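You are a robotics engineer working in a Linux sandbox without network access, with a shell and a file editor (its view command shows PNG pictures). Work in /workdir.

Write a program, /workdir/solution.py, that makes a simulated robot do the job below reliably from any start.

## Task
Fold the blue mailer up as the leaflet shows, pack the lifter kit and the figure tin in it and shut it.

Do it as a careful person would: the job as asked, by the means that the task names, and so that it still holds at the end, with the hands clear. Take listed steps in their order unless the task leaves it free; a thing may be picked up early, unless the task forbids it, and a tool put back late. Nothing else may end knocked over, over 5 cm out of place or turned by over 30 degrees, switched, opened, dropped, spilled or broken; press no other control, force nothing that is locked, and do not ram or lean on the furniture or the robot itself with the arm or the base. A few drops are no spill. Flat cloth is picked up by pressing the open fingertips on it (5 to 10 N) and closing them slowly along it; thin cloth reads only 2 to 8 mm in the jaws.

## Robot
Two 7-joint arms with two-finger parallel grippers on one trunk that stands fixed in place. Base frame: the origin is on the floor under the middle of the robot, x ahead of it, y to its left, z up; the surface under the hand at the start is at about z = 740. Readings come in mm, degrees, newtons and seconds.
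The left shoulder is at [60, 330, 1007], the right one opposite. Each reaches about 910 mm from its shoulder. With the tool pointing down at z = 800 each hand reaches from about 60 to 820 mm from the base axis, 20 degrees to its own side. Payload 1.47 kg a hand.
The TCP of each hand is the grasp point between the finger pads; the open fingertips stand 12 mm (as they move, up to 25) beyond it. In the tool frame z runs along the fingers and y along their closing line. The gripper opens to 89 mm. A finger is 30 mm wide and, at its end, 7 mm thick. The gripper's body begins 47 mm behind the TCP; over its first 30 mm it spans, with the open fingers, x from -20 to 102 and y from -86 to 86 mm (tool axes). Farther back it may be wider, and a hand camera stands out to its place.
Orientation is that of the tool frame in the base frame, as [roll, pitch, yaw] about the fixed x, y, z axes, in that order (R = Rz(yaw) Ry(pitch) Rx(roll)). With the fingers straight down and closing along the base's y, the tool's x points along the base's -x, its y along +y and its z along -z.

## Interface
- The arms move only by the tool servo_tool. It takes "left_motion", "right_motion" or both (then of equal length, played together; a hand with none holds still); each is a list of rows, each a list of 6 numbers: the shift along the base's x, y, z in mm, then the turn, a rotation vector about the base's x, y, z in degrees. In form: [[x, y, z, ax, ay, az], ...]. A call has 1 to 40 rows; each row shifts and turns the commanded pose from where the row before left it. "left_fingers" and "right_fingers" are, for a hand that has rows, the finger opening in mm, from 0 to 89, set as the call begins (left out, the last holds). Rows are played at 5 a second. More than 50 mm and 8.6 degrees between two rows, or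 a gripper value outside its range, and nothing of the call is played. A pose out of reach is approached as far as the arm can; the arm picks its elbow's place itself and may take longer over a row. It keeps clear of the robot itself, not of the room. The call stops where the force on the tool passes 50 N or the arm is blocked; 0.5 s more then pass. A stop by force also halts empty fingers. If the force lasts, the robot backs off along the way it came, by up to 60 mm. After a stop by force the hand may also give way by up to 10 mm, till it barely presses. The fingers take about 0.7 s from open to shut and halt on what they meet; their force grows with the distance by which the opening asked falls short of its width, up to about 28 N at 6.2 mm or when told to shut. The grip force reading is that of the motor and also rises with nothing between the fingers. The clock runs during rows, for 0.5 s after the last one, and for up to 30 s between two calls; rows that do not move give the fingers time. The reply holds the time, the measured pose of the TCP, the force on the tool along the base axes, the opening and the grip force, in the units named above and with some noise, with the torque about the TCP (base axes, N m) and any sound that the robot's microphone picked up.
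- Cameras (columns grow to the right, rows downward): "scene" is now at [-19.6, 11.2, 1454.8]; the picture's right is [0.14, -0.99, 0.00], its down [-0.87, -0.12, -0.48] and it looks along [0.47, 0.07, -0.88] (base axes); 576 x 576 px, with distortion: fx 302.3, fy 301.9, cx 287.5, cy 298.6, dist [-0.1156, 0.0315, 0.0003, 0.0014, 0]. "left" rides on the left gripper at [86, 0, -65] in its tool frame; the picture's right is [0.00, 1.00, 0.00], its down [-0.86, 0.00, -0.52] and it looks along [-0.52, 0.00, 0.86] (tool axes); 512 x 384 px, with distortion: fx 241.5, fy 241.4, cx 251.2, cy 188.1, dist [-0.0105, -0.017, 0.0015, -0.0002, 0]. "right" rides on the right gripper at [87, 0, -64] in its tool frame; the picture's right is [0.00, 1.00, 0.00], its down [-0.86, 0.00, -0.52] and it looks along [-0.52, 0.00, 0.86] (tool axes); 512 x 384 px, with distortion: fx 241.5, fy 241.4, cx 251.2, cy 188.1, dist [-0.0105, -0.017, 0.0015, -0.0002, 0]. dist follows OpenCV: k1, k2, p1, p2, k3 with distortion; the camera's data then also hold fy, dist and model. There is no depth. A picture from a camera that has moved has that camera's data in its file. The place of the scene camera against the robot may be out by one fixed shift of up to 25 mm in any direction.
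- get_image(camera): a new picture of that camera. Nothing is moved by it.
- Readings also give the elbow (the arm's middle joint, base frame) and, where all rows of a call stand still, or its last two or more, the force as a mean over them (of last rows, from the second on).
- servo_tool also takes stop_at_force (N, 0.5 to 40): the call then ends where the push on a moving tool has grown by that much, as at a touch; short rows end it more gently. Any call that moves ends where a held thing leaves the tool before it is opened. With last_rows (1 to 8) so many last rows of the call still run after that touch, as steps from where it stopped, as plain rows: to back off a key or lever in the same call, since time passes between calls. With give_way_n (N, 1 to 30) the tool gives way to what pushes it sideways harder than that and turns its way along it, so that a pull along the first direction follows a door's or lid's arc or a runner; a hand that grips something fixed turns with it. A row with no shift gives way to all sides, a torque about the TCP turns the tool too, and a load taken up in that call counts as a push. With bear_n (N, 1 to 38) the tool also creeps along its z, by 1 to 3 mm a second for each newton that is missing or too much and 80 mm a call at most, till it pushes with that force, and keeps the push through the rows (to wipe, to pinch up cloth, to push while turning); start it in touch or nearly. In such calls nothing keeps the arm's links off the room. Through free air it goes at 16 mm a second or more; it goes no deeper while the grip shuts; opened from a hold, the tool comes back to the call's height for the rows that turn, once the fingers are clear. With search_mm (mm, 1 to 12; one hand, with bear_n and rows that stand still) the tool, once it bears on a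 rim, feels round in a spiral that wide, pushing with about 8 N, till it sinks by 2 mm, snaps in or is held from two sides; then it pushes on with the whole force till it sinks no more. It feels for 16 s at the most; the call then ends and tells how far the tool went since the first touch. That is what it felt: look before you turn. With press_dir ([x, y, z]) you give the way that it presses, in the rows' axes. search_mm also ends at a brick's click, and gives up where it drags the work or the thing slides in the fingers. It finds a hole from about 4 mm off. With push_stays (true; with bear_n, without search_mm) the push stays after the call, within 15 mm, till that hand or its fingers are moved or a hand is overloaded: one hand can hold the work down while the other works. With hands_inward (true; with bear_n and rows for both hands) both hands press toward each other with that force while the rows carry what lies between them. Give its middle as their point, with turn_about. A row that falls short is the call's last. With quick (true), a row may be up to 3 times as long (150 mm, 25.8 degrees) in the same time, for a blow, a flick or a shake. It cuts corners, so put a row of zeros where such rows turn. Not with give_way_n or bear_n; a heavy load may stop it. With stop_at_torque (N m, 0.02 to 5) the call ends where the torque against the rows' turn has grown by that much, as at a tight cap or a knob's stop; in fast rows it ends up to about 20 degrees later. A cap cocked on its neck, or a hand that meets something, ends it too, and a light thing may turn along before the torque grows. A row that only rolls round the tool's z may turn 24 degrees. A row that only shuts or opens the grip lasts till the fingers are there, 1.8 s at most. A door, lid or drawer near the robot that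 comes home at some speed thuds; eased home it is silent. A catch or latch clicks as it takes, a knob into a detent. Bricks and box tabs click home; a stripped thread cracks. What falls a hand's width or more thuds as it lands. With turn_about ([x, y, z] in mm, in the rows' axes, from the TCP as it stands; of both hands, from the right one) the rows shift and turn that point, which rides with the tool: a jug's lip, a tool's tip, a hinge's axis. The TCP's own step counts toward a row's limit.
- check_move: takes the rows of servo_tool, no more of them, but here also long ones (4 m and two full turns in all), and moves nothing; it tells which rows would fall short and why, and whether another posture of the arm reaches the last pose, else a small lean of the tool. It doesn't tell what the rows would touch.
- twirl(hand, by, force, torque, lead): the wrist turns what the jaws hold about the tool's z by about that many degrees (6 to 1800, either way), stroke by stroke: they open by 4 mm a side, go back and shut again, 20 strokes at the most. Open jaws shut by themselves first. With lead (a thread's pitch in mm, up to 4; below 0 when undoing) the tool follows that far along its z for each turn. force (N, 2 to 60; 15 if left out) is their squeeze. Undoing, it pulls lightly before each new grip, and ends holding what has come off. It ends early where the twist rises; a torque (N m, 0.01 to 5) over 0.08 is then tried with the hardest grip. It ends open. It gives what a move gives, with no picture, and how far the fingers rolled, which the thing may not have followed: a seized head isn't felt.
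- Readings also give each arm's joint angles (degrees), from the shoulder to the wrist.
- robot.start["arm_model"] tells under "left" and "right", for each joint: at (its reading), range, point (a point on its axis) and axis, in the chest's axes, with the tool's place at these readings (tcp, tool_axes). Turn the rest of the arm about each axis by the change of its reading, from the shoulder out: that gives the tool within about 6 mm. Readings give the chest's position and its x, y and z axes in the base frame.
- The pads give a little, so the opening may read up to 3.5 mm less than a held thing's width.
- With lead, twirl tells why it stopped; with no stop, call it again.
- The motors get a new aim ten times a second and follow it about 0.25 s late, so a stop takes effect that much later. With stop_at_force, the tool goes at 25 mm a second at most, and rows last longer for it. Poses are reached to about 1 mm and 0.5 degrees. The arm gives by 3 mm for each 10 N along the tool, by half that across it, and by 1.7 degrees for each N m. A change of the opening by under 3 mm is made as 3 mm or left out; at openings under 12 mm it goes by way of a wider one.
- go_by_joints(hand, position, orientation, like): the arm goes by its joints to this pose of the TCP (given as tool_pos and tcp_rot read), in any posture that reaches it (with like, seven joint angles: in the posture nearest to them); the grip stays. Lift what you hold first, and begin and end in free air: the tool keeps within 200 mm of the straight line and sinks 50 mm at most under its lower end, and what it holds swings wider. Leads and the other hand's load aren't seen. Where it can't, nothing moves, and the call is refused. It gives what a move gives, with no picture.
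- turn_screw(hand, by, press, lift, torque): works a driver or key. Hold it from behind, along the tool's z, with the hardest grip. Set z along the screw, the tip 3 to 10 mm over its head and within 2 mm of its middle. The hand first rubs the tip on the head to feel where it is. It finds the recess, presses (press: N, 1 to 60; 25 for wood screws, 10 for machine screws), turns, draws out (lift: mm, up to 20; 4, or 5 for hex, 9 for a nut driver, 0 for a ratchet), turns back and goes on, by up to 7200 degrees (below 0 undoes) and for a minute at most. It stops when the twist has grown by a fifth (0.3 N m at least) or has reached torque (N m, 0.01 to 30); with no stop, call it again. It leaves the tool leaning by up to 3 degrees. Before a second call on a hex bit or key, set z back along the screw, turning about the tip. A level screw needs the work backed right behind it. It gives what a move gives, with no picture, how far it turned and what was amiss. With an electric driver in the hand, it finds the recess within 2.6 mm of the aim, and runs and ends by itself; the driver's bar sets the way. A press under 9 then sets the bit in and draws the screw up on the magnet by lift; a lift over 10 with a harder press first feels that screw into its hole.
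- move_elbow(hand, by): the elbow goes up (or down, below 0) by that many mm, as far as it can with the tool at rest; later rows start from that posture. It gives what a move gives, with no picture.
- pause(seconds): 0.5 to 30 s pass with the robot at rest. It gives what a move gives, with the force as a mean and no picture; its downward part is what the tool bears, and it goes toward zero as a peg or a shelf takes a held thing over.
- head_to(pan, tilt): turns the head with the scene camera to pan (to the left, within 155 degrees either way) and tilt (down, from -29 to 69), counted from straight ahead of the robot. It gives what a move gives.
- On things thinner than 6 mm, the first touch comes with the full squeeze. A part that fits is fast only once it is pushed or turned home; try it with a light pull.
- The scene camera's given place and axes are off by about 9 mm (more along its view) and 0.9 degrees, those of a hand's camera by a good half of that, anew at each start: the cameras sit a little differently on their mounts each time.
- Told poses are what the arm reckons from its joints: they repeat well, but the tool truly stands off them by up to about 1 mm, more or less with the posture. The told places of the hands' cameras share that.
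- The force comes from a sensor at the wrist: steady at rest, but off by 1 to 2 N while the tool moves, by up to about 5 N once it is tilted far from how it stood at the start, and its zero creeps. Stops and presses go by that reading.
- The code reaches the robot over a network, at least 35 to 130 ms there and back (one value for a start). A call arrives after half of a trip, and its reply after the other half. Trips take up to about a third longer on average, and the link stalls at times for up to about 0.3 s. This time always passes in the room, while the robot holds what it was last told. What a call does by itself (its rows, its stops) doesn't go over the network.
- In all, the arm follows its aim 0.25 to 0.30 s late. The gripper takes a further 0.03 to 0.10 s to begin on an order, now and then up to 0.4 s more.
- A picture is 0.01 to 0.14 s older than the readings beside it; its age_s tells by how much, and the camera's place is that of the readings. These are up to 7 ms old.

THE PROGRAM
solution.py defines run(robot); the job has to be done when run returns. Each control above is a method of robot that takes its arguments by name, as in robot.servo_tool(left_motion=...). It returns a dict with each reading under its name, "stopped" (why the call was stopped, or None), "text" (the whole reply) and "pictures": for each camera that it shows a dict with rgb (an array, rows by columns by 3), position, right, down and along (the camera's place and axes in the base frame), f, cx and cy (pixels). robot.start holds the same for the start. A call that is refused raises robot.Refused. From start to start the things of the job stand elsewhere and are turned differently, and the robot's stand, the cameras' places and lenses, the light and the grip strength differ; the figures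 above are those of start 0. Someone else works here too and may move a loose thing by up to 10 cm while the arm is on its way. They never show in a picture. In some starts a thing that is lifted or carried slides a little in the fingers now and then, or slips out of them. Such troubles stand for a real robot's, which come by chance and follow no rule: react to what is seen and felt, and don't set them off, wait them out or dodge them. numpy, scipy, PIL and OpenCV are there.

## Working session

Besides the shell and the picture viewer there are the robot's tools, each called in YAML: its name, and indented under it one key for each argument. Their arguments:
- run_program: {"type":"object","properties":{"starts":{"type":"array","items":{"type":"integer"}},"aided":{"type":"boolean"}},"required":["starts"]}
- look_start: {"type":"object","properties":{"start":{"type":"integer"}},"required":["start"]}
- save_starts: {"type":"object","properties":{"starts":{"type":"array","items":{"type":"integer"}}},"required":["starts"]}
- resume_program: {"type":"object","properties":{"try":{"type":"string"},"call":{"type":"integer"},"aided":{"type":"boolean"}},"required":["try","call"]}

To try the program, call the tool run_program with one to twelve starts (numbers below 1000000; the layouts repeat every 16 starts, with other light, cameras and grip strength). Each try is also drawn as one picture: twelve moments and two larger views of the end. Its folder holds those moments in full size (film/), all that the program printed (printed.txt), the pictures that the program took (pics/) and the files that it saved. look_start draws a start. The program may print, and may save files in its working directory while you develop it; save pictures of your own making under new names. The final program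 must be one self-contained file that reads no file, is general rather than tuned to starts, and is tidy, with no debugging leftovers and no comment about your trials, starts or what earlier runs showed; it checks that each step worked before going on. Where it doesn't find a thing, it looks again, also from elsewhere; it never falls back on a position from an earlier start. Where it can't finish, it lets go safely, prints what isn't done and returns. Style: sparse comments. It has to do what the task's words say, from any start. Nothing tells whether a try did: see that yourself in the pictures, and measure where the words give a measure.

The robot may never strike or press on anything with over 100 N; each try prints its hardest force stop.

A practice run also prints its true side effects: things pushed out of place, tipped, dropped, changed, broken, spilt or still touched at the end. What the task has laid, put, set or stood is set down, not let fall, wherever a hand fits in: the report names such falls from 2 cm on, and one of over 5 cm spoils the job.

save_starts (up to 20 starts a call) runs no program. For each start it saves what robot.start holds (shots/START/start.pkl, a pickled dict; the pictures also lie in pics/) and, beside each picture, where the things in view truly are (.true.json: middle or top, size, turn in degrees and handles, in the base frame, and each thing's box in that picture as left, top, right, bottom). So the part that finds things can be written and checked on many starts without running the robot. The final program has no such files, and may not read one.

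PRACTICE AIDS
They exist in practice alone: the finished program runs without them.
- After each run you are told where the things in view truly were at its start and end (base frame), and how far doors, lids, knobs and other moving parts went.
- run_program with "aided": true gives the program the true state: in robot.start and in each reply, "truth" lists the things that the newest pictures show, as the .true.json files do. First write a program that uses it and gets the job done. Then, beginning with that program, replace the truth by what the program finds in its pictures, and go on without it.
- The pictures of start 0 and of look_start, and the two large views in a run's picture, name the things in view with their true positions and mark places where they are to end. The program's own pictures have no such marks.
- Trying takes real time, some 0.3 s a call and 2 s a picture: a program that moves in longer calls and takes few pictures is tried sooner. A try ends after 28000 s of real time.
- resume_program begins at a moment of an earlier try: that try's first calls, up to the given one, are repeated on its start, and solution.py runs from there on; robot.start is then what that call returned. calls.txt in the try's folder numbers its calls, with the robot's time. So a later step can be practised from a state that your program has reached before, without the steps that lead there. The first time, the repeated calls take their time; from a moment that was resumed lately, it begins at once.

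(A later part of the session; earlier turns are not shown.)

run_program:
  starts: [298,289,290,292,302,295,293,301]
  aided: true

```text
start 298: the program ran to its end; ended at 738 s after 449 calls; force stops 0; side effects: none; picture: runs/066_start298/film.png
truly, at the start (base frame, mm): blue mailer middle [357.0, 179.0, 741.0], turned -124.0 degrees; lifter kit middle [467.0, -132.0, 759.0], turned 11.0 degrees; blue mailer inside top [360.0, 177.0, 743.0], turned -124.0 degrees; figure tin middle [481.0, -231.0, 758.0], turned 4.0 degrees; swap goods board middle [474.0, -182.0, 745.0], turned 8.0 degrees; blue mailer right lid wing middle [436.0, 4.0, 741.0], turned to 0.0 degrees (shut 90.0, open 0.0); blue mailer right back ear middle [363.0, 44.0, 741.0], turned to 0.0 degrees (shut 90.0, open 0.0); blue mailer tuck flap middle [557.0, 42.0, 741.0], turned to -0.0 degrees (shut 90.0, open 0.0); blue mailer lid middle [493.0, 86.0, 741.0], turned to -0.0 degrees (shut 90.0, open 0.0); blue mailer left outer wall middle [425.0, 278.0, 741.0], turned to -0.0 degrees (shut 90.0, open 0.0); blue mailer left back ear middle [485.0, 222.0, 741.0], turned to 0.0 degrees (shut 90.0, open 0.0); blue mailer left wall top middle [444.0, 307.0, 741.0], turned to -0.0 degrees (shut 90.0, open 0.0); blue mailer back wall middle [425.0, 132.0, 741.0], turned to -0.0 degrees (shut 90.0, open 0.0); blue mailer left front ear middle [350.0, 314.0, 741.0], turned to -0.0 degrees (shut 90.0, open 0.0); blue mailer front wall middle [289.0, 226.0, 741.0], turned to 0.0 degrees (shut 90.0, open 0.0); blue mailer left inner wall middle [463.0, 335.0, 741.0], turned to -0.0 degrees (shut 90.0, open 0.0)
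truly, at the end (base frame, mm): blue mailer right wall top middle [412.0, 104.0, 805.0], turned to 88.4 degrees (shut 90.0, open 0.0); blue mailer left wall top middle [411.0, 274.0, 804.0], turned to 90.8 degrees (shut 90.0, open 0.0); blue mailer right outer wall middle [412.0, 100.0, 773.0], turned to 89.6 degrees (shut 90.0, open 0.0); blue mailer left outer wall middle [411.0, 278.0, 773.0], turned to 89.6 degrees (shut 90.0, open 0.0); blue mailer left lid wing middle [413.0, 266.0, 779.0], turned to 90.0 degrees (shut 90.0, open 0.0); blue mailer right lid wing middle [413.0, 113.0, 779.0], turned to 92.4 degrees (shut 90.0, open 0.0); blue mailer right inner wall middle [412.0, 108.0, 774.0], turned to 90.9 degrees (shut 90.0, open 0.0); blue mailer left inner wall middle [412.0, 270.0, 774.0], turned to 88.6 degrees (shut 90.0, open 0.0); blue mailer lid middle [412.0, 189.0, 802.0], turned to 91.2 degrees (shut 90.0, open 0.0); blue mailer front wall middle [360.0, 189.0, 773.0], turned to 89.3 degrees (shut 90.0, open 0.0); blue mailer back wall middle [463.0, 189.0, 773.0], turned to 91.1 degrees (shut 90.0, open 0.0); swap goods board middle [474.0, -182.0, 745.0], turned 8.0 degrees; mailer leaflet middle [726.0, 246.0, 873.0], turned -88.0 degrees
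truly, parts that move: blue mailer right lid wing turns from 90 (shut) to 0 (open) degrees: 0 at the start, 0 to 161.8 on the way, 92.4 at the end; blue mailer right back ear turns from 90 (shut) to 0 (open) degrees: 0 at the start, -17.5 to 153.4 on the way, 89.4 at the end; blue mailer tuck flap turns from 90 (shut) to 0 (open) degrees: -0 at the start, -1.8 to 134.6 on the way, 88.4 at the end; blue mailer lid turns from 90 (shut) to 0 (open) degrees: -0 at the start, -101.8 to 91.5 on the way, 91.2 at the end; blue mailer left outer wall turns from 90 (shut) to 0 (open) degrees: -0 at the start, -0 to 90.4 on the way, 89.6 at the end; blue mailer left back ear turns from 90 (shut) to 0 (open) degrees: 0 at the start, -17.5 to 158.8 on the way, 89.4 at the end; blue mailer left wall top turns from 90 (shut) to 0 (open) degrees: -0 at the start, -0 to 94.9 on the way, 90.8 at the end; blue mailer back wall turns from 90 (shut) to 0 (open) degrees: -0 at the start, -0 to 144.2 on the way, 91.1 at the end

438 tuck_in:1224<shut:1234  r[-38.1  -0.  101.6] e[-0.1 -0.   0.5] F[-0.1  0.9  0.7] w0.0 j[ 23  44  48  90 -36  62 -10] 
439 tuck_in:1225<shut:1234  r[-37.5   0.3  86.1] e[0.6 0.3 0.5] F[-0.4 -0.2  3.4] w0.0 j[ 23  46  47  90 -37  61  -9] 
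441 rest:756<shut:1235  r[ -29.6 -150.   219.3] e[ 0.4 -0.  -0.7] F[-0.3  0.3 -0.1] w0.0 j[-16  10  68 113 -11  63 -33] 
442 rest:758<shut:1235 go_by_joints right [-75  55 107 149 -13  20 -52] [168.1, -541.0, 1188.0] 
443 rest:759<shut:1235  r[ -20.  -199.7  260.4] e[0.3 0.9 0.4] F[-0.2  0.8  0.1] w88.8 j[-75  55 107 149 -13  20 -52] 
444 rest:756<shut:1236  l[  1.8 197.8 167.1] e[-0.8 -0.6 -5.6] F[ 0.2  0.  -0.1] w9.2 j[-101   23   67  129   29   78  -45] 
445 rest:758<shut:1236 go_by_joints left [-131   37  103  129   16   82 -113] [-10.1, 489.0, 1249.1] 
446 rest:759<shut:1236  l[-20.3 200.  260.3] e[ 0.  -0.2 -0.4] F[ 0.3  0.4 -0.2] w88.4 j[-131   37  103  129   16   82 -113] 
449 LOOK shut:1238 [410.8 189.9  -0. ] err [-1.2  0.9 -0. ] q [547   5] lid*=90/91  1s
........................................................................................................................................................................................................................................................................................................................................................................................................................................................................................................................................................................................................................................................................................................................................................................................................................................................................................................................................................................................................................................................................................................................................................................................................................................................................................................................................................................................................................................................................................................................................

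start 289: the program ran to its end; ended at 774 s after 449 calls; force stops 0; side effects: none; picture: runs/066_start289/film.png
truly, at the start (base frame, mm): blue mailer middle [334.0, 108.0, 741.0], turned -118.0 degrees; lifter kit middle [430.0, -341.0, 759.0], turned -107.0 degrees; blue mailer inside top [338.0, 106.0, 743.0], turned -118.0 degrees; figure tin middle [336.0, -307.0, 758.0], turned -114.0 degrees; swap goods board middle [383.0, -324.0, 745.0], turned -110.0 degrees; blue mailer back wall middle [407.0, 68.0, 741.0], turned to -0.0 degrees (shut 90.0, open 0.0); blue mailer lid middle [479.0, 30.0, 741.0], turned to -0.0 degrees (shut 90.0, open 0.0); blue mailer right back ear middle [355.0, -26.0, 741.0], turned to 0.0 degrees (shut 90.0, open 0.0); blue mailer left back ear middle [457.0, 164.0, 741.0], turned to 0.0 degrees (shut 90.0, open 0.0); blue mailer right outer wall middle [277.0, 2.0, 741.0], turned to -0.0 degrees (shut 90.0, open 0.0); blue mailer left outer wall middle [391.0, 213.0, 741.0], turned to -0.0 degrees (shut 90.0, open 0.0); blue mailer right lid wing middle [431.0, -58.0, 741.0], turned to 0.0 degrees (shut 90.0, open 0.0); blue mailer front wall middle [261.0, 147.0, 741.0], turned to 0.0 degrees (shut 90.0, open 0.0); blue mailer left lid wing middle [526.0, 118.0, 741.0], turned to 0.0 degrees (shut 90.0, open 0.0); blue mailer right wall top middle [261.0, -29.0, 741.0], turned to -0.0 degrees (shut 90.0, open 0.0); blue mailer left wall top middle [408.0, 244.0, 741.0], turned to -0.0 degrees (shut 90.0, open 0.0)
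truly, at the end (base frame, mm): blue mailer left wall top middle [409.0, 213.0, 804.0], turned to 92.5 degrees (shut 90.0, open 0.0); blue mailer right wall top middle [421.0, 43.0, 805.0], turned to 90.0 degrees (shut 90.0, open 0.0); blue mailer left lid wing middle [411.0, 205.0, 779.0], turned to 89.0 degrees (shut 90.0, open 0.0); blue mailer left outer wall middle [409.0, 216.0, 773.0], turned to 89.6 degrees (shut 90.0, open 0.0); blue mailer right outer wall middle [421.0, 39.0, 773.0], turned to 89.6 degrees (shut 90.0, open 0.0); blue mailer right lid wing middle [422.0, 51.0, 779.0], turned to 90.1 degrees (shut 90.0, open 0.0); blue mailer left inner wall middle [409.0, 209.0, 774.0], turned to 86.8 degrees (shut 90.0, open 0.0); blue mailer right inner wall middle [421.0, 46.0, 774.0], turned to 89.3 degrees (shut 90.0, open 0.0); blue mailer lid middle [415.0, 128.0, 802.0], turned to 91.3 degrees (shut 90.0, open 0.0); blue mailer front wall middle [363.0, 124.0, 773.0], turned to 89.2 degrees (shut 90.0, open 0.0); blue mailer tuck flap middle [366.0, 124.0, 772.0], turned to 88.3 degrees (shut 90.0, open 0.0); blue mailer back wall middle [466.0, 131.0, 773.0], turned to 91.1 degrees (shut 90.0, open 0.0); swap goods board middle [383.0, -324.0, 745.0], turned -110.0 degrees; mailer leaflet middle [757.0, -56.0, 873.0], turned -83.0 degrees
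truly, parts that move: blue mailer back wall turns from 90 (shut) to 0 (open) degrees: -0 at the start, -0 to 144.9 on the way, 91.1 at the end; blue mailer lid turns from 90 (shut) to 0 (open) degrees: -0 at the start, -101.6 to 91.5 on the way, 91.3 at the end; blue mailer right back ear turns from 90 (shut) to 0 (open) degrees: 0 at the start, -19.4 to 155.5 on the way, 89.4 at the end; blue mailer left back ear turns from 90 (shut) to 0 (open) degrees: 0 at the start, -19.4 to 156.1 on the way, 89.4 at the end; blue mailer right outer wall turns from 90 (shut) to 0 (open) degrees: -0 at the start, -0 to 90.4 on the way, 89.6 at the end; blue mailer left outer wall turns from 90 (shut) to 0 (open) degrees: -0 at the start, -0 to 90.4 on the way, 89.6 at the end; blue mailer right lid wing turns from 90 (shut) to 0 (open) degrees: 0 at the start, 0 to 157.6 on the way, 90.1 at the end; blue mailer front wall turns from 90 (shut) to 0 (open) degrees: 0 at the start, -19.7 to 146.7 on the way, 89.2 at the end
 tuck_in:1224<shut:1234  r[-38.3   0.6 101.6] e[-0.3  0.6  0.5] F[-0.1  0.   1.1] w0.0 j[-77 -39 123 104  38  58 -63] 
439 tuck_in:1225<shut:1234  r[-38.    0.9  85.9] e[0.2 0.3 0.3] F[-0.3 -0.4  3.3] w0.0 j[-78 -40 124 105  40  57 -64] 
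441 rest:756<shut:1235  r[ -29.7 -149.8  218.8] e[ 0.3  0.2 -1.2] F[-0.4 -0.5 -0.3] w0.0 j[-39 -12  77 121  13  63 -62] 
442 rest:758<shut:1235 go_by_joints right [-88  60 110 151 -11  30 -59] [117.9, -572.9, 1167.8] 
443 rest:759<shut:1235  r[ -34.6 -198.4  259.8] e[ 0.3 -0.  -0.1] F[-0.6  0.  -0.3] w88.9 j[-88  60 110 151 -11  30 -59] 
444 rest:756<shut:1236  l[  0.8 199.3 166.9] e[-0.5  0.3 -5.9] F[-0.5  0.3  0.8] w10.3 j[-121   13   91  142   42   73  -48] 
445 rest:758<shut:1236 go_by_joints left [-136   34  114  137   23   75 -113] [-11.1, 467.2, 1262.1] 
446 rest:759<shut:1236  l[ -4.9 201.1 259.8] e[-0.  -0.  -0.2] F[-0.4  0.2  0.7] w88.9 j[-136   34  114  137   23   75 -113] 
449 LOOK shut:1238 [413.8 127.7   4.3] err [-1.2 -0.3  0.3] q [543   4] lid*=93/91  1s
........................................................................................................................................................................................................................................................................................................................................................................................................................................................................................................................................................................................................................................................................................................................................................................................................................................................................................................................................................................................................................................................................................................................................................................................................................................................................................................................................................................................................................................................................................................................................

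start 290: the program ran to its end; ended at 672 s after 403 calls; force stops 0; side effects: none; picture: runs/066_start290/film.png
truly, at the start (base frame, mm): blue mailer middle [335.0, 181.0, 741.0], turned -106.0 degrees; lifter kit middle [397.0, -107.0, 759.0], turned -2.0 degrees; blue mailer inside top [339.0, 179.0, 743.0], turned -106.0 degrees; figure tin middle [389.0, -207.0, 758.0], turned -9.0 degrees; swap goods board middle [393.0, -157.0, 745.0], turned -5.0 degrees; blue mailer left outer wall middle [368.0, 296.0, 741.0], turned to -0.0 degrees (shut 90.0, open 0.0); blue mailer left back ear middle [443.0, 261.0, 741.0], turned to 0.0 degrees (shut 90.0, open 0.0); blue mailer left wall top middle [378.0, 329.0, 741.0], turned to -0.0 degrees (shut 90.0, open 0.0); blue mailer back wall middle [415.0, 157.0, 741.0], turned to -0.0 degrees (shut 90.0, open 0.0); blue mailer left inner wall middle [388.0, 362.0, 741.0], turned to -0.0 degrees (shut 90.0, open 0.0); blue mailer left front ear middle [287.0, 306.0, 741.0], turned to -0.0 degrees (shut 90.0, open 0.0); blue mailer right lid wing middle [465.0, 39.0, 741.0], turned to 0.0 degrees (shut 90.0, open 0.0); blue mailer left lid wing middle [521.0, 231.0, 741.0], turned to 0.0 degrees (shut 90.0, open 0.0); blue mailer front wall middle [256.0, 204.0, 741.0], turned to -0.0 degrees (shut 90.0, open 0.0); blue mailer lid middle [493.0, 135.0, 741.0], turned to -0.0 degrees (shut 90.0, open 0.0); blue mailer right back ear middle [383.0, 55.0, 741.0], turned to 0.0 degrees (shut 90.0, open 0.0)
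truly, at the end (base frame, mm): blue mailer left wall top middle [418.0, 315.0, 805.0], turned to 90.4 degrees (shut 90.0, open 0.0); blue mailer right wall top middle [426.0, 144.0, 805.0], turned to 89.9 degrees (shut 90.0, open 0.0); blue mailer left lid wing middle [419.0, 307.0, 779.0], turned to 89.4 degrees (shut 90.0, open 0.0); blue mailer left outer wall middle [417.0, 318.0, 773.0], turned to 89.6 degrees (shut 90.0, open 0.0); blue mailer right lid wing middle [427.0, 152.0, 779.0], turned to 89.3 degrees (shut 90.0, open 0.0); blue mailer right outer wall middle [426.0, 141.0, 773.0], turned to 89.6 degrees (shut 90.0, open 0.0); blue mailer left inner wall middle [418.0, 311.0, 774.0], turned to 89.0 degrees (shut 90.0, open 0.0); blue mailer right inner wall middle [426.0, 148.0, 774.0], turned to 89.4 degrees (shut 90.0, open 0.0); blue mailer lid middle [422.0, 230.0, 802.0], turned to 91.3 degrees (shut 90.0, open 0.0); blue mailer front wall middle [370.0, 227.0, 773.0], turned to 89.2 degrees (shut 90.0, open 0.0); blue mailer back wall middle [473.0, 232.0, 773.0], turned to 91.1 degrees (shut 90.0, open 0.0); swap goods board middle [393.0, -157.0, 745.0], turned -5.0 degrees
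truly, parts that move: blue mailer left outer wall turns from 90 (shut) to 0 (open) degrees: -0 at the start, -0 to 90.4 on the way, 89.6 at the end; blue mailer left back ear turns from 90 (shut) to 0 (open) degrees: 0 at the start, -16.7 to 153.5 on the way, 89.4 at the end; blue mailer left wall top turns from 90 (shut) to 0 (open) degrees: -0 at the start, -0 to 96.8 on the way, 90.4 at the end; blue mailer back wall turns from 90 (shut) to 0 (open) degrees: -0 at the start, -0 to 143.9 on the way, 91.1 at the end; blue mailer left inner wall turns from 90 (shut) to 0 (open) degrees: -0 at the start, -0 to 108.9 on the way, 89 at the end; blue mailer left front ear turns from 90 (shut) to 0 (open) degrees: -0 at the start, -22.5 to 152.7 on the way, 90 at the end; blue mailer right lid wing turns from 90 (shut) to 0 (open) degrees: 0 at the start, 0 to 156.9 on the way, 89.3 at the end; blue mailer left lid wing turns from 90 (shut) to 0 (open) degrees: 0 at the start, 0 to 157 on the way, 89.4 at the end
 71 -18] 
392 tuck_in:1224<shut:1234  r[-39.    1.  101.9] e[-1.   1.   0.8] F[-0.3  0.   1.1] w0.0 j[ 30  50  45  77 -36  67 -14] 
393 tuck_in:1225<shut:1234  r[-38.4   1.2  86. ] e[0.6 0.2 0.1] F[0.  0.  2.9] w0.0 j[ 30  52  46  78 -38  66 -14] 
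395 rest:756<shut:1235  r[ -30.4 -150.3  218.7] e[-0.4 -0.3 -1.3] F[ 0.3 -0.6  0.2] w0.0 j[ -3  22  61 103 -21  67 -28] 
396 rest:758<shut:1235 go_by_joints right [-64  52 103 144 -14  16 -50] [201.9, -509.0, 1198.0] 
397 rest:759<shut:1235  r[ -30.8 -198.4  259.8] e[0.2 0.1 0.3] F[0.3 0.2 1.2] w88.8 j[-64  52 103 144 -14  16 -50] 
398 rest:756<shut:1236  l[  1.2 199.1 167.7] e[ 0.  -0.5 -5. ] F[0.2 0.2 1.5] w8.9 j[-99  23  61 126  28  80 -45] 
399 rest:758<shut:1236 go_by_joints left [-124   33   93  122   16   86 -117] [15.1, 489.9, 1254.0] 
400 rest:759<shut:1236  l[ -8.8 201.  260.2] e[0.1 0.1 0. ] F[ 0.1 -0.   1.3] w88.8 j[-124   33   93  122   16   86 -117] 
403 LOOK shut:1238 [420.7 229.6   3.1] err [-1.3 -0.4  0.1] q [552   2] lid*=89/91 tuck=83/88  1s
........................................................................................................................................................................................................................................................................................................................................................................................................................................................................................................................................................................................................................................................................................................................................................................................................................................................................................................................................................................................................................................................................................................................................................................................................................................................................................................................................................................................................................................................................................................................................

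start 292: the program ran to its end; ended at 749 s after 445 calls; force stops 1, the hardest at 50 N; side effects: none; picture: runs/066_start292/film.png
truly, at the start (base frame, mm): blue mailer middle [303.0, 73.0, 741.0], turned -87.0 degrees; lifter kit middle [379.0, -351.0, 759.0], turned 169.0 degrees; blue mailer inside top [307.0, 74.0, 743.0], turned -87.0 degrees; figure tin middle [402.0, -254.0, 758.0], turned 162.0 degrees; blue mailer lid middle [468.0, 83.0, 741.0], turned to -0.0 degrees (shut 90.0, open 0.0); blue mailer back wall middle [386.0, 78.0, 741.0], turned to -0.0 degrees (shut 90.0, open 0.0); blue mailer tuck flap middle [545.0, 87.0, 741.0], turned to -0.0 degrees (shut 90.0, open 0.0); blue mailer left lid wing middle [462.0, 182.0, 741.0], turned to 0.0 degrees (shut 90.0, open 0.0); blue mailer right lid wing middle [473.0, -17.0, 741.0], turned to 0.0 degrees (shut 90.0, open 0.0); blue mailer left back ear middle [379.0, 185.0, 741.0], turned to 0.0 degrees (shut 90.0, open 0.0); blue mailer right back ear middle [391.0, -29.0, 741.0], turned to 0.0 degrees (shut 90.0, open 0.0); blue mailer left outer wall middle [297.0, 193.0, 741.0], turned to -0.0 degrees (shut 90.0, open 0.0); blue mailer right outer wall middle [310.0, -46.0, 741.0], turned to -0.0 degrees (shut 90.0, open 0.0); blue mailer left wall top middle [295.0, 228.0, 741.0], turned to -0.0 degrees (shut 90.0, open 0.0); blue mailer right wall top middle [312.0, -81.0, 741.0], turned to -0.0 degrees (shut 90.0, open 0.0); blue mailer front wall middle [221.0, 69.0, 741.0], turned to 0.0 degrees (shut 90.0, open 0.0)
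truly, at the end (base frame, mm): blue mailer left wall top middle [408.0, 236.0, 804.0], turned to 92.6 degrees (shut 90.0, open 0.0); blue mailer right wall top middle [413.0, 66.0, 805.0], turned to 89.5 degrees (shut 90.0, open 0.0); blue mailer left outer wall middle [408.0, 240.0, 773.0], turned to 89.6 degrees (shut 90.0, open 0.0); blue mailer left lid wing middle [409.0, 228.0, 779.0], turned to 90.8 degrees (shut 90.0, open 0.0); blue mailer left inner wall middle [408.0, 233.0, 774.0], turned to 86.8 degrees (shut 90.0, open 0.0); blue mailer right lid wing middle [414.0, 74.0, 779.0], turned to 89.0 degrees (shut 90.0, open 0.0); blue mailer right outer wall middle [413.0, 63.0, 773.0], turned to 89.6 degrees (shut 90.0, open 0.0); blue mailer right inner wall middle [413.0, 70.0, 774.0], turned to 89.8 degrees (shut 90.0, open 0.0); blue mailer lid middle [411.0, 151.0, 802.0], turned to 91.3 degrees (shut 90.0, open 0.0); blue mailer tuck flap middle [361.0, 150.0, 772.0], turned to 88.3 degrees (shut 90.0, open 0.0); blue mailer front wall middle [358.0, 150.0, 773.0], turned to 89.3 degrees (shut 90.0, open 0.0); blue mailer back wall middle [461.0, 153.0, 773.0], turned to 91.1 degrees (shut 90.0, open 0.0); swap goods board middle [390.0, -303.0, 745.0], turned 166.0 degrees; mailer leaflet middle [779.0, 95.0, 873.0], turned -107.0 degrees
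truly, parts that move: blue mailer lid turns from 90 (shut) to 0 (open) degrees: -0 at the start, -102.2 to 91.5 on the way, 91.3 at the end; blue mailer back wall turns from 90 (shut) to 0 (open) degrees: -0 at the start, -0 to 143.2 on the way, 91.1 at the end; blue mailer tuck flap turns from 90 (shut) to 0 (open) degrees: -0 at the start, -1.5 to 134.7 on the way, 88.3 at the end; blue mailer left lid wing turns from 90 (shut) to 0 (open) degrees: 0 at the start, 0 to 159.1 on the way, 90.8 at the end; blue mailer right lid wing turns from 90 (shut) to 0 (open) degrees: 0 at the start, 0 to 155.3 on the way, 89 at the end; blue mailer left back ear turns from 90 (shut) to 0 (open) degrees: 0 at the start, -14.7 to 153.6 on the way, 89.4 at the end; blue mailer right back ear turns from 90 (shut) to 0 (open) degrees: 0 at the start, -14.7 to 153.8 on the way, 89.4 at the end; blue mailer left outer wall turns from 90 (shut) to 0 (open) degrees: -0 at the start, -0 to 90.4 on the way, 89.6 at the end
uck_in:1224<shut:1234  r[-37.8  -0.6 101.1] e[ 0.2 -0.6  0. ] F[ 0.4 -0.1  0.6] w0.0 j[ 14  40  52 100 -36  59 -12] 
435 tuck_in:1225<shut:1234  r[-37.3  -0.6  86.5] e[ 0.5 -0.   1.4] F[-0.8 -0.8  4.4] w0.0 j[ 14  41  51 101 -37  57 -11] 
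437 rest:756<shut:1235  r[ -29.8 -150.2  219.5] e[ 0.2 -0.2 -0.5] F[-0.3  0.2 -0.1] w0.0 j[-33  -5  76 120   5  62 -50] 
438 rest:758<shut:1235 go_by_joints right [-84  58 110 151 -12  26 -56] [134.0, -564.0, 1176.0] 
439 rest:759<shut:1235  r[ -25.7 -199.8  260.3] e[ 0.3 -0.  -0.8] F[-0.2  0.1 -0.1] w88.8 j[-84  59 110 151 -12  26 -56] 
440 rest:756<shut:1236  l[  1.7 200.8 167.3] e[ 0.4  1.1 -5.2] F[-0.3 -1.2 -1.4] w9.3 j[-109   17   78  136   36   75  -46] 
441 rest:758<shut:1236 go_by_joints left [-135   36  111  135   20   77 -112] [-15.9, 474.9, 1256.0] 
442 rest:759<shut:1236  l[-14.8 200.7 260.2] e[-0.  -0.1  0.3] F[-0.2 -1.3 -1.7] w88.8 j[-135   36  111  135   20   77 -112] 
445 LOOK shut:1238 [409.4 150.5   1.5] err [-0.6 -0.5 -0.5] q [536   2] lid*=90/91  1s
........................................................................................................................................................................................................................................................................................................................................................................................................................................................................................................................................................................................................................................................................................................................................................................................................................................................................................................................................................................................................................................................................................................................................................................................................................................................................................................................................................................................................................................................................................................................................

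start 302: the program ran to its end; ended at 654 s after 404 calls; force stops 0; side effects: none; picture: runs/066_start302/film.png
truly, at the start (base frame, mm): blue mailer middle [342.0, 149.0, 741.0], turned -87.0 degrees; lifter kit middle [373.0, -216.0, 759.0], turned 80.0 degrees; blue mailer inside top [346.0, 150.0, 743.0], turned -87.0 degrees; figure tin middle [471.0, -239.0, 758.0], turned 73.0 degrees; swap goods board middle [422.0, -227.0, 745.0], turned 77.0 degrees; blue mailer right inner wall middle [351.0, -39.0, 741.0], turned to -0.0 degrees (shut 90.0, open 0.0); blue mailer right wall top middle [350.0, -5.0, 741.0], turned to -0.0 degrees (shut 90.0, open 0.0); blue mailer back wall middle [425.0, 153.0, 741.0], turned to -0.0 degrees (shut 90.0, open 0.0); blue mailer lid middle [507.0, 157.0, 741.0], turned to -0.0 degrees (shut 90.0, open 0.0); blue mailer right back ear middle [429.0, 46.0, 741.0], turned to 0.0 degrees (shut 90.0, open 0.0); blue mailer right outer wall middle [348.0, 29.0, 741.0], turned to -0.0 degrees (shut 90.0, open 0.0); blue mailer left back ear middle [419.0, 261.0, 741.0], turned to 0.0 degrees (shut 90.0, open 0.0); blue mailer left lid wing middle [502.0, 257.0, 741.0], turned to 0.0 degrees (shut 90.0, open 0.0); blue mailer right lid wing middle [511.0, 57.0, 741.0], turned to 0.0 degrees (shut 90.0, open 0.0); blue mailer tuck flap middle [584.0, 161.0, 741.0], turned to -0.0 degrees (shut 90.0, open 0.0); blue mailer left outer wall middle [337.0, 269.0, 741.0], turned to -0.0 degrees (shut 90.0, open 0.0)
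truly, at the end (base frame, mm): blue mailer left wall top middle [412.0, 227.0, 804.0], turned to 92.0 degrees (shut 90.0, open 0.0); blue mailer right wall top middle [417.0, 57.0, 805.0], turned to 90.0 degrees (shut 90.0, open 0.0); blue mailer left lid wing middle [413.0, 219.0, 779.0], turned to 90.1 degrees (shut 90.0, open 0.0); blue mailer left outer wall middle [412.0, 230.0, 773.0], turned to 89.6 degrees (shut 90.0, open 0.0); blue mailer right lid wing middle [419.0, 65.0, 779.0], turned to 89.7 degrees (shut 90.0, open 0.0); blue mailer right outer wall middle [418.0, 53.0, 773.0], turned to 89.6 degrees (shut 90.0, open 0.0); blue mailer left inner wall middle [412.0, 223.0, 774.0], turned to 87.3 degrees (shut 90.0, open 0.0); blue mailer right inner wall middle [417.0, 61.0, 774.0], turned to 89.3 degrees (shut 90.0, open 0.0); blue mailer lid middle [415.0, 142.0, 803.0], turned to 91.1 degrees (shut 90.0, open 0.0); blue mailer tuck flap middle [366.0, 140.0, 773.0], turned to 88.5 degrees (shut 90.0, open 0.0); blue mailer front wall middle [363.0, 140.0, 773.0], turned to 89.2 degrees (shut 90.0, open 0.0); swap goods board middle [422.0, -227.0, 745.0], turned 77.0 degrees; blue mailer back wall middle [466.0, 144.0, 773.0], turned to 91.1 degrees (shut 90.0, open 0.0); mailer leaflet middle [786.0, -25.0, 873.0], turned -109.0 degrees
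truly, parts that move: blue mailer right inner wall turns from 90 (shut) to 0 (open) degrees: -0 at the start, -0 to 109.2 on the way, 89.3 at the end; blue mailer right wall top turns from 90 (shut) to 0 (open) degrees: -0 at the start, -0 to 99.1 on the way, 90 at the end; blue mailer back wall turns from 90 (shut) to 0 (open) degrees: -0 at the start, -0 to 143.6 on the way, 91.1 at the end; blue mailer lid turns from 90 (shut) to 0 (open) degrees: -0 at the start, -102 to 91.5 on the way, 91.1 at the end; blue mailer right back ear turns from 90 (shut) to 0 (open) degrees: 0 at the start, -16 to 152.6 on the way, 89.4 at the end; blue mailer right outer wall turns from 90 (shut) to 0 (open) degrees: -0 at the start, -0 to 90.4 on the way, 89.6 at the end; blue mailer left back ear turns from 90 (shut) to 0 (open) degrees: 0 at the start, -16 to 153.9 on the way, 89.4 at the end; blue mailer left lid wing turns from 90 (shut) to 0 (open) degrees: 0 at the start, 0 to 158 on the way, 90.1 at the end
ck_in:1224<shut:1234  r[-37.   -0.3 101.7] e[ 1.  -0.3  0.6] F[-0.7 -1.2  1.3] w0.0 j[-82 -37 130 102  33  57 -57] 
393 tuck_in:1225<shut:1234  r[-37.2   0.1  85.9] e[-0.2  0.4  0.2] F[-0.6 -1.2  3.3] w0.0 j[-83 -39 131 102  35  56 -58] 
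395 rest:756<shut:1235  r[ -30.7 -149.5  219.5] e[-0.7  0.5 -0.5] F[-0.2 -1.1 -0.6] w0.0 j[-62   6 108 120  -6  62 -43] 
396 rest:758<shut:1235 go_by_joints right [-85  59 110 151 -11  27 -58] [128.0, -565.9, 1174.9] 
397 rest:759<shut:1235  r[ -26.1 -198.8  260.5] e[ 0.7 -0.   0.3] F[-0.  -1.4 -0.2] w88.9 j[-85  59 110 150 -11  27 -58] 
398 rest:756<shut:1236  l[  1.8 198.9 167.2] e[-1.   0.1 -4.9] F[ 1.5 -0.7 -1.1] w10.3 j[-108   18   79  137   37   74  -46] 
399 rest:758<shut:1236 go_by_joints left [-134   36  111  135   21   76 -112] [-13.2, 475.1, 1256.8] 
400 rest:759<shut:1236  l[-13.6 200.5 260. ] e[ 0.1 -0.2  0.2] F[ 1.4 -0.5 -1.1] w88.9 j[-134   36  111  135   21   76 -112] 
403 LOOK shut:1238 [412.7 142.1   1.8] err [-2.3  0.1 -0.2] q [570   1] lid*=90/91  1s
........................................................................................................................................................................................................................................................................................................................................................................................................................................................................................................................................................................................................................................................................................................................................................................................................................................................................................................................................................................................................................................................................................................................................................................................................................................................................................................................................................................................................................................................................................................................................

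start 295: the program ran to its end; ended at 652 s after 402 calls; force stops 0; side effects: none; picture: runs/066_start295/film.png
truly, at the start (base frame, mm): blue mailer middle [316.0, 176.0, 741.0], turned -95.0 degrees; lifter kit middle [426.0, -217.0, 759.0], turned 106.0 degrees; blue mailer inside top [320.0, 176.0, 743.0], turned -95.0 degrees; figure tin middle [524.0, -195.0, 758.0], turned 99.0 degrees; swap goods board middle [475.0, -206.0, 745.0], turned 103.0 degrees; blue mailer back wall middle [399.0, 168.0, 741.0], turned to -0.0 degrees (shut 90.0, open 0.0); blue mailer left back ear middle [408.0, 276.0, 741.0], turned to 0.0 degrees (shut 90.0, open 0.0); blue mailer right inner wall middle [298.0, -12.0, 741.0], turned to -0.0 degrees (shut 90.0, open 0.0); blue mailer left lid wing middle [489.0, 260.0, 741.0], turned to 0.0 degrees (shut 90.0, open 0.0); blue mailer lid middle [480.0, 161.0, 741.0], turned to -0.0 degrees (shut 90.0, open 0.0); blue mailer left outer wall middle [328.0, 296.0, 741.0], turned to -0.0 degrees (shut 90.0, open 0.0); blue mailer right lid wing middle [470.0, 61.0, 741.0], turned to 0.0 degrees (shut 90.0, open 0.0); blue mailer right back ear middle [387.0, 62.0, 741.0], turned to 0.0 degrees (shut 90.0, open 0.0); blue mailer right wall top middle [302.0, 22.0, 741.0], turned to -0.0 degrees (shut 90.0, open 0.0); blue mailer left wall top middle [331.0, 330.0, 741.0], turned to -0.0 degrees (shut 90.0, open 0.0); blue mailer left inner wall middle [334.0, 364.0, 741.0], turned to -0.0 degrees (shut 90.0, open 0.0)
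truly, at the end (base frame, mm): blue mailer left wall top middle [402.0, 224.0, 804.0], turned to 93.7 degrees (shut 90.0, open 0.0); blue mailer right wall top middle [408.0, 54.0, 804.0], turned to 91.7 degrees (shut 90.0, open 0.0); blue mailer left lid wing middle [404.0, 216.0, 779.0], turned to 89.1 degrees (shut 90.0, open 0.0); blue mailer left outer wall middle [402.0, 227.0, 773.0], turned to 89.6 degrees (shut 90.0, open 0.0); blue mailer right lid wing middle [409.0, 61.0, 779.0], turned to 89.0 degrees (shut 90.0, open 0.0); blue mailer right outer wall middle [408.0, 50.0, 773.0], turned to 89.6 degrees (shut 90.0, open 0.0); blue mailer left inner wall middle [402.0, 220.0, 773.0], turned to 85.6 degrees (shut 90.0, open 0.0); blue mailer right inner wall middle [408.0, 57.0, 774.0], turned to 87.7 degrees (shut 90.0, open 0.0); blue mailer lid middle [405.0, 139.0, 802.0], turned to 91.2 degrees (shut 90.0, open 0.0); blue mailer tuck flap middle [356.0, 137.0, 772.0], turned to 88.4 degrees (shut 90.0, open 0.0); blue mailer front wall middle [353.0, 137.0, 773.0], turned to 89.3 degrees (shut 90.0, open 0.0); swap goods board middle [475.0, -206.0, 745.0], turned 103.0 degrees; blue mailer back wall middle [456.0, 140.0, 773.0], turned to 91.1 degrees (shut 90.0, open 0.0); mailer leaflet middle [731.0, 227.0, 873.0], turned -76.0 degrees
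truly, parts that move: blue mailer back wall turns from 90 (shut) to 0 (open) degrees: -0 at the start, -0 to 143.3 on the way, 91.1 at the end; blue mailer left back ear turns from 90 (shut) to 0 (open) degrees: 0 at the start, -14.9 to 156.9 on the way, 89.4 at the end; blue mailer right inner wall turns from 90 (shut) to 0 (open) degrees: -0 at the start, -0 to 108.8 on the way, 87.7 at the end; blue mailer left lid wing turns from 90 (shut) to 0 (open) degrees: 0 at the start, 0 to 156.3 on the way, 89.1 at the end; blue mailer lid turns from 90 (shut) to 0 (open) degrees: -0 at the start, -101.6 to 91.5 on the way, 91.2 at the end; blue mailer left outer wall turns from 90 (shut) to 0 (open) degrees: -0 at the start, -0 to 90.4 on the way, 89.6 at the end; blue mailer right lid wing turns from 90 (shut) to 0 (open) degrees: 0 at the start, 0 to 155.3 on the way, 89 at the end; blue mailer right back ear turns from 90 (shut) to 0 (open) degrees: 0 at the start, -14.9 to 154.9 on the way, 89.4 at the end
1] 
391 tuck_in:1224<shut:1234  r[-37.6  -0.5 100.7] e[ 0.4 -0.5 -0.4] F[-0.4  0.4  1.4] w0.0 j[-77 -39 124 104  37  58 -60] 
392 tuck_in:1225<shut:1234  r[-37.5  -0.8  86.3] e[ 0.1 -0.3  1.6] F[-0.4 -1.3  5.5] w0.0 j[-77 -40 126 104  39  56 -60] 
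394 rest:756<shut:1235  r[ -29.9 -149.8  219.1] e[ 0.1  0.2 -0.9] F[-0.1 -0.3  0. ] w0.0 j[-32 -13  72 122  14  63 -58] 
395 rest:758<shut:1235 go_by_joints right [-87  60 111 152 -12  28 -57] [119.9, -571.9, 1170.0] 
396 rest:759<shut:1235  r[ -26.3 -199.   259.8] e[-0.3  0.   0. ] F[-0.3 -1.1 -0.2] w88.9 j[-87  60 111 152 -12  28 -57] 
397 rest:756<shut:1236  l[  1.7 199.6 166.7] e[ 0.1  0.  -5.7] F[0.6 0.6 0.9] w9.5 j[-115   15   84  139   39   74  -48] 
398 rest:758<shut:1236 go_by_joints left [-134   41  112  138   16   75 -107] [-29.1, 491.9, 1240.0] 
399 rest:759<shut:1236  l[-13.4 201.  260.4] e[0.  0.  0.1] F[0.6 0.6 0.5] w88.5 j[-134   41  112  138   16   75 -107] 
402 LOOK shut:1238 [403.9 138.1   2. ] err [-1.1 -0.9 -0. ] q [551   2] lid*=90/91  1s
........................................................................................................................................................................................................................................................................................................................................................................................................................................................................................................................................................................................................................................................................................................................................................................................................................................................................................................................................................................................................................................................................................................................................................................................................................................................................................................................................................................................................................................................................................................................................

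start 293: the program ran to its end; ended at 681 s after 403 calls; force stops 0; side effects: none; picture: runs/066_start293/film.png
truly, at the start (base frame, mm): blue mailer middle [508.0, 207.0, 741.0], turned -109.0 degrees; lifter kit middle [552.0, -245.0, 759.0], turned -133.0 degrees; blue mailer inside top [512.0, 206.0, 743.0], turned -109.0 degrees; figure tin middle [482.0, -173.0, 758.0], turned -140.0 degrees; blue mailer front wall middle [430.0, 234.0, 741.0], turned to 0.0 degrees (shut 90.0, open 0.0); blue mailer left front ear middle [466.0, 336.0, 741.0], turned to -0.0 degrees (shut 90.0, open 0.0); blue mailer left outer wall middle [547.0, 321.0, 741.0], turned to -0.0 degrees (shut 90.0, open 0.0); blue mailer left wall top middle [558.0, 354.0, 741.0], turned to -0.0 degrees (shut 90.0, open 0.0); blue mailer back wall middle [587.0, 180.0, 741.0], turned to -0.0 degrees (shut 90.0, open 0.0); swap goods board middle [517.0, -209.0, 745.0], turned -136.0 degrees; blue mailer right front ear middle [396.0, 132.0, 741.0], turned to -0.0 degrees (shut 90.0, open 0.0); blue mailer left back ear middle [620.0, 283.0, 741.0], turned to 0.0 degrees (shut 90.0, open 0.0); blue mailer right outer wall middle [469.0, 94.0, 741.0], turned to -0.0 degrees (shut 90.0, open 0.0); blue mailer left inner wall middle [570.0, 386.0, 741.0], turned to -0.0 degrees (shut 90.0, open 0.0); blue mailer right back ear middle [550.0, 79.0, 741.0], turned to 0.0 degrees (shut 90.0, open 0.0); blue mailer right wall top middle [458.0, 61.0, 741.0], turned to -0.0 degrees (shut 90.0, open 0.0)
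truly, at the end (base frame, mm): blue mailer left wall top middle [413.0, 234.0, 804.0], turned to 92.0 degrees (shut 90.0, open 0.0); blue mailer right wall top middle [418.0, 64.0, 805.0], turned to 89.0 degrees (shut 90.0, open 0.0); blue mailer left lid wing middle [415.0, 226.0, 779.0], turned to 89.0 degrees (shut 90.0, open 0.0); blue mailer left outer wall middle [413.0, 237.0, 773.0], turned to 89.6 degrees (shut 90.0, open 0.0); blue mailer right outer wall middle [418.0, 60.0, 773.0], turned to 89.6 degrees (shut 90.0, open 0.0); blue mailer right lid wing middle [419.0, 73.0, 779.0], turned to 92.3 degrees (shut 90.0, open 0.0); blue mailer left inner wall middle [414.0, 230.0, 774.0], turned to 87.4 degrees (shut 90.0, open 0.0); blue mailer right inner wall middle [418.0, 67.0, 774.0], turned to 90.3 degrees (shut 90.0, open 0.0); blue mailer lid middle [416.0, 149.0, 802.0], turned to 91.3 degrees (shut 90.0, open 0.0); blue mailer front wall middle [364.0, 147.0, 773.0], turned to 89.2 degrees (shut 90.0, open 0.0); blue mailer back wall middle [466.0, 150.0, 773.0], turned to 91.2 degrees (shut 90.0, open 0.0); swap goods board middle [517.0, -209.0, 745.0], turned -136.0 degrees
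truly, parts that move: blue mailer front wall turns from 90 (shut) to 0 (open) degrees: 0 at the start, -18.7 to 146.5 on the way, 89.2 at the end; blue mailer left front ear turns from 90 (shut) to 0 (open) degrees: -0 at the start, -22.9 to 151.1 on the way, 89.9 at the end; blue mailer left outer wall turns from 90 (shut) to 0 (open) degrees: -0 at the start, -0 to 90.4 on the way, 89.6 at the end; blue mailer left wall top turns from 90 (shut) to 0 (open) degrees: -0 at the start, -0 to 96.9 on the way, 92 at the end; blue mailer back wall turns from 90 (shut) to 0 (open) degrees: -0 at the start, -0 to 143.5 on the way, 91.2 at the end; blue mailer right front ear turns from 90 (shut) to 0 (open) degrees: -0 at the start, -22.9 to 155.3 on the way, 89.4 at the end; blue mailer left back ear turns from 90 (shut) to 0 (open) degrees: 0 at the start, -15.7 to 153.8 on the way, 89.4 at the end; blue mailer right outer wall turns from 90 (shut) to 0 (open) degrees: -0 at the start, -0 to 90.4 on the way, 89.6 at the end
k_in:1224<shut:1234  r[-38.4   0.1 100.2] e[-0.4  0.1 -0.9] F[-0.3 -0.2  0.2] w0.0 j[ 14  39  51 100 -36  58 -12] 
393 tuck_in:1225<shut:1234  r[-38.6   0.5  86.7] e[-0.3  0.4  2.5] F[0.3 0.2 1. ] w0.0 j[ 15  40  50 100 -37  56 -12] touch
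395 rest:756<shut:1235  r[ -30.1 -149.8  220. ] e[-0.1  0.2  0. ] F[-0.5  0.2  0.2] w0.0 j[-29  -3  73 119   3  62 -48] 
396 rest:758<shut:1235 go_by_joints right [-83  58 109 150 -12  26 -57] [137.0, -563.0, 1175.0] 
397 rest:759<shut:1235  r[ -23.8 -199.6  260.5] e[-0.4  0.1 -0.2] F[-0.3 -0.4 -0.2] w88.8 j[-83  58 109 150 -12  26 -57] 
398 rest:756<shut:1236  l[  0.7 198.6 166.9] e[-0.1 -0.7 -5.5] F[-0.9  0.7  0.2] w9.6 j[-106   20   76  135   35   74  -45] 
399 rest:758<shut:1236 go_by_joints left [-132   37  109  134   19   77 -111] [-12.1, 481.8, 1253.1] 
400 rest:759<shut:1236  l[-16.8 200.1 260.3] e[-0.1 -0.3  0.4] F[-0.4  0.6  0.4] w88.4 j[-133   37  109  134   19   76 -111] 
403 LOOK shut:1238 [414.1 149.1   1.3] err [-1.9  0.1  0.3] q [571   2] lid*=90/91  1s
........................................................................................................................................................................................................................................................................................................................................................................................................................................................................................................................................................................................................................................................................................................................................................................................................................................................................................................................................................................................................................................................................................................................................................................................................................................................................................................................................................................................................................................................................................................................................

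start 301: the program ran to its end; ended at 675 s after 403 calls; force stops 0; side effects: none; picture: runs/066_start301/film.png
truly, at the start (base frame, mm): blue mailer middle [523.0, 218.0, 741.0], turned -74.0 degrees; lifter kit middle [513.0, -136.0, 759.0], turned 17.0 degrees; blue mailer inside top [526.0, 219.0, 743.0], turned -74.0 degrees; figure tin middle [537.0, -234.0, 758.0], turned 10.0 degrees; blue mailer front wall middle [443.0, 195.0, 741.0], turned to 0.0 degrees (shut 90.0, open 0.0); blue mailer left front ear middle [415.0, 299.0, 741.0], turned to -0.0 degrees (shut 90.0, open 0.0); blue mailer left outer wall middle [490.0, 333.0, 741.0], turned to -0.0 degrees (shut 90.0, open 0.0); blue mailer left wall top middle [480.0, 367.0, 741.0], turned to -0.0 degrees (shut 90.0, open 0.0); blue mailer right front ear middle [474.0, 92.0, 741.0], turned to -0.0 degrees (shut 90.0, open 0.0); blue mailer left inner wall middle [471.0, 399.0, 741.0], turned to -0.0 degrees (shut 90.0, open 0.0); blue mailer back wall middle [603.0, 241.0, 741.0], turned to -0.0 degrees (shut 90.0, open 0.0); blue mailer left back ear middle [571.0, 344.0, 741.0], turned to 0.0 degrees (shut 90.0, open 0.0); swap goods board middle [525.0, -185.0, 745.0], turned 14.0 degrees; blue mailer right outer wall middle [556.0, 102.0, 741.0], turned to -0.0 degrees (shut 90.0, open 0.0); blue mailer right wall top middle [565.0, 69.0, 741.0], turned to -0.0 degrees (shut 90.0, open 0.0); blue mailer right back ear middle [631.0, 137.0, 741.0], turned to 0.0 degrees (shut 90.0, open 0.0)
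truly, at the end (base frame, mm): blue mailer left wall top middle [417.0, 244.0, 804.0], turned to 91.2 degrees (shut 90.0, open 0.0); blue mailer right wall top middle [422.0, 73.0, 805.0], turned to 89.0 degrees (shut 90.0, open 0.0); blue mailer left outer wall middle [417.0, 247.0, 773.0], turned to 89.6 degrees (shut 90.0, open 0.0); blue mailer left lid wing middle [419.0, 235.0, 779.0], turned to 91.0 degrees (shut 90.0, open 0.0); blue mailer right outer wall middle [422.0, 70.0, 773.0], turned to 89.6 degrees (shut 90.0, open 0.0); blue mailer right lid wing middle [423.0, 82.0, 779.0], turned to 90.8 degrees (shut 90.0, open 0.0); blue mailer left inner wall middle [417.0, 240.0, 774.0], turned to 88.2 degrees (shut 90.0, open 0.0); blue mailer right inner wall middle [422.0, 77.0, 774.0], turned to 90.3 degrees (shut 90.0, open 0.0); blue mailer lid middle [420.0, 159.0, 802.0], turned to 91.4 degrees (shut 90.0, open 0.0); blue mailer front wall middle [368.0, 157.0, 773.0], turned to 89.3 degrees (shut 90.0, open 0.0); blue mailer tuck flap middle [371.0, 157.0, 772.0], turned to 88.2 degrees (shut 90.0, open 0.0); blue mailer back wall middle [470.0, 160.0, 773.0], turned to 91.1 degrees (shut 90.0, open 0.0); swap goods board middle [525.0, -185.0, 745.0], turned 14.0 degrees
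truly, parts that move: blue mailer front wall turns from 90 (shut) to 0 (open) degrees: 0 at the start, -18.5 to 146.4 on the way, 89.3 at the end; blue mailer left front ear turns from 90 (shut) to 0 (open) degrees: -0 at the start, -22.6 to 151.9 on the way, 90 at the end; blue mailer left outer wall turns from 90 (shut) to 0 (open) degrees: -0 at the start, -0 to 90.4 on the way, 89.6 at the end; blue mailer left wall top turns from 90 (shut) to 0 (open) degrees: -0 at the start, -0 to 96.7 on the way, 91.2 at the end; blue mailer right front ear turns from 90 (shut) to 0 (open) degrees: -0 at the start, -22.6 to 155.5 on the way, 89.4 at the end; blue mailer left inner wall turns from 90 (shut) to 0 (open) degrees: -0 at the start, -0 to 109.2 on the way, 88.2 at the end; blue mailer back wall turns from 90 (shut) to 0 (open) degrees: -0 at the start, -0 to 143.3 on the way, 91.1 at the end; blue mailer left back ear turns from 90 (shut) to 0 (open) degrees: 0 at the start, -14.9 to 154.3 on the way, 89.4 at the end
92 tuck_in:1224<shut:1234  r[-38.1  -0.  102.7] e[-0.1 -0.   1.6] F[-0.9 -0.2  1.5] w0.0 j[ 16  41  51  97 -36  60 -13] 
393 tuck_in:1225<shut:1234  r[-37.8   0.3  86.1] e[ 0.3  0.3 -0.6] F[-0.1  0.   2.3] w0.0 j[ 17  42  49  98 -37  58 -12] 
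395 rest:756<shut:1235  r[ -29.4 -150.1  218.9] e[ 0.6 -0.1 -1.1] F[-0.5 -1.1  0.4] w0.0 j[-28   5  75 117  -5  62 -42] 
396 rest:758<shut:1235 go_by_joints right [-81  58 108 149 -13  25 -55] [148.1, -558.9, 1176.0] 
397 rest:759<shut:1235  r[ -26.1 -199.4  260.1] e[ 0.1 -0.1  0. ] F[-0.4 -0.8  0.8] w88.8 j[-81  58 108 149 -13  25 -55] 
398 rest:756<shut:1236  l[  1.9 199.  167.1] e[-0.9 -0.1 -5.5] F[ 0.4 -0.1 -0.2] w9.1 j[-104   19   73  134   35   75  -45] 
399 rest:758<shut:1236 go_by_joints left [-132   34  108  132   20   78 -114] [-4.0, 474.0, 1260.0] 
400 rest:759<shut:1236  l[-14.5 200.3 260.3] e[0.  0.1 0.1] F[ 0.6 -0.3 -0.3] w88.8 j[-132   34  108  132   20   78 -114] 
403 LOOK shut:1238 [418.2 158.7   1.5] err [-0.8 -0.3 -0.5] q [561   1] lid*=90/91  1s
........................................................................................................................................................................................................................................................................................................................................................................................................................................................................................................................................................................................................................................................................................................................................................................................................................................................................................................................................................................................................................................................................................................................................................................................................................................................................................................................................................................................................................................................................................................................................
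```

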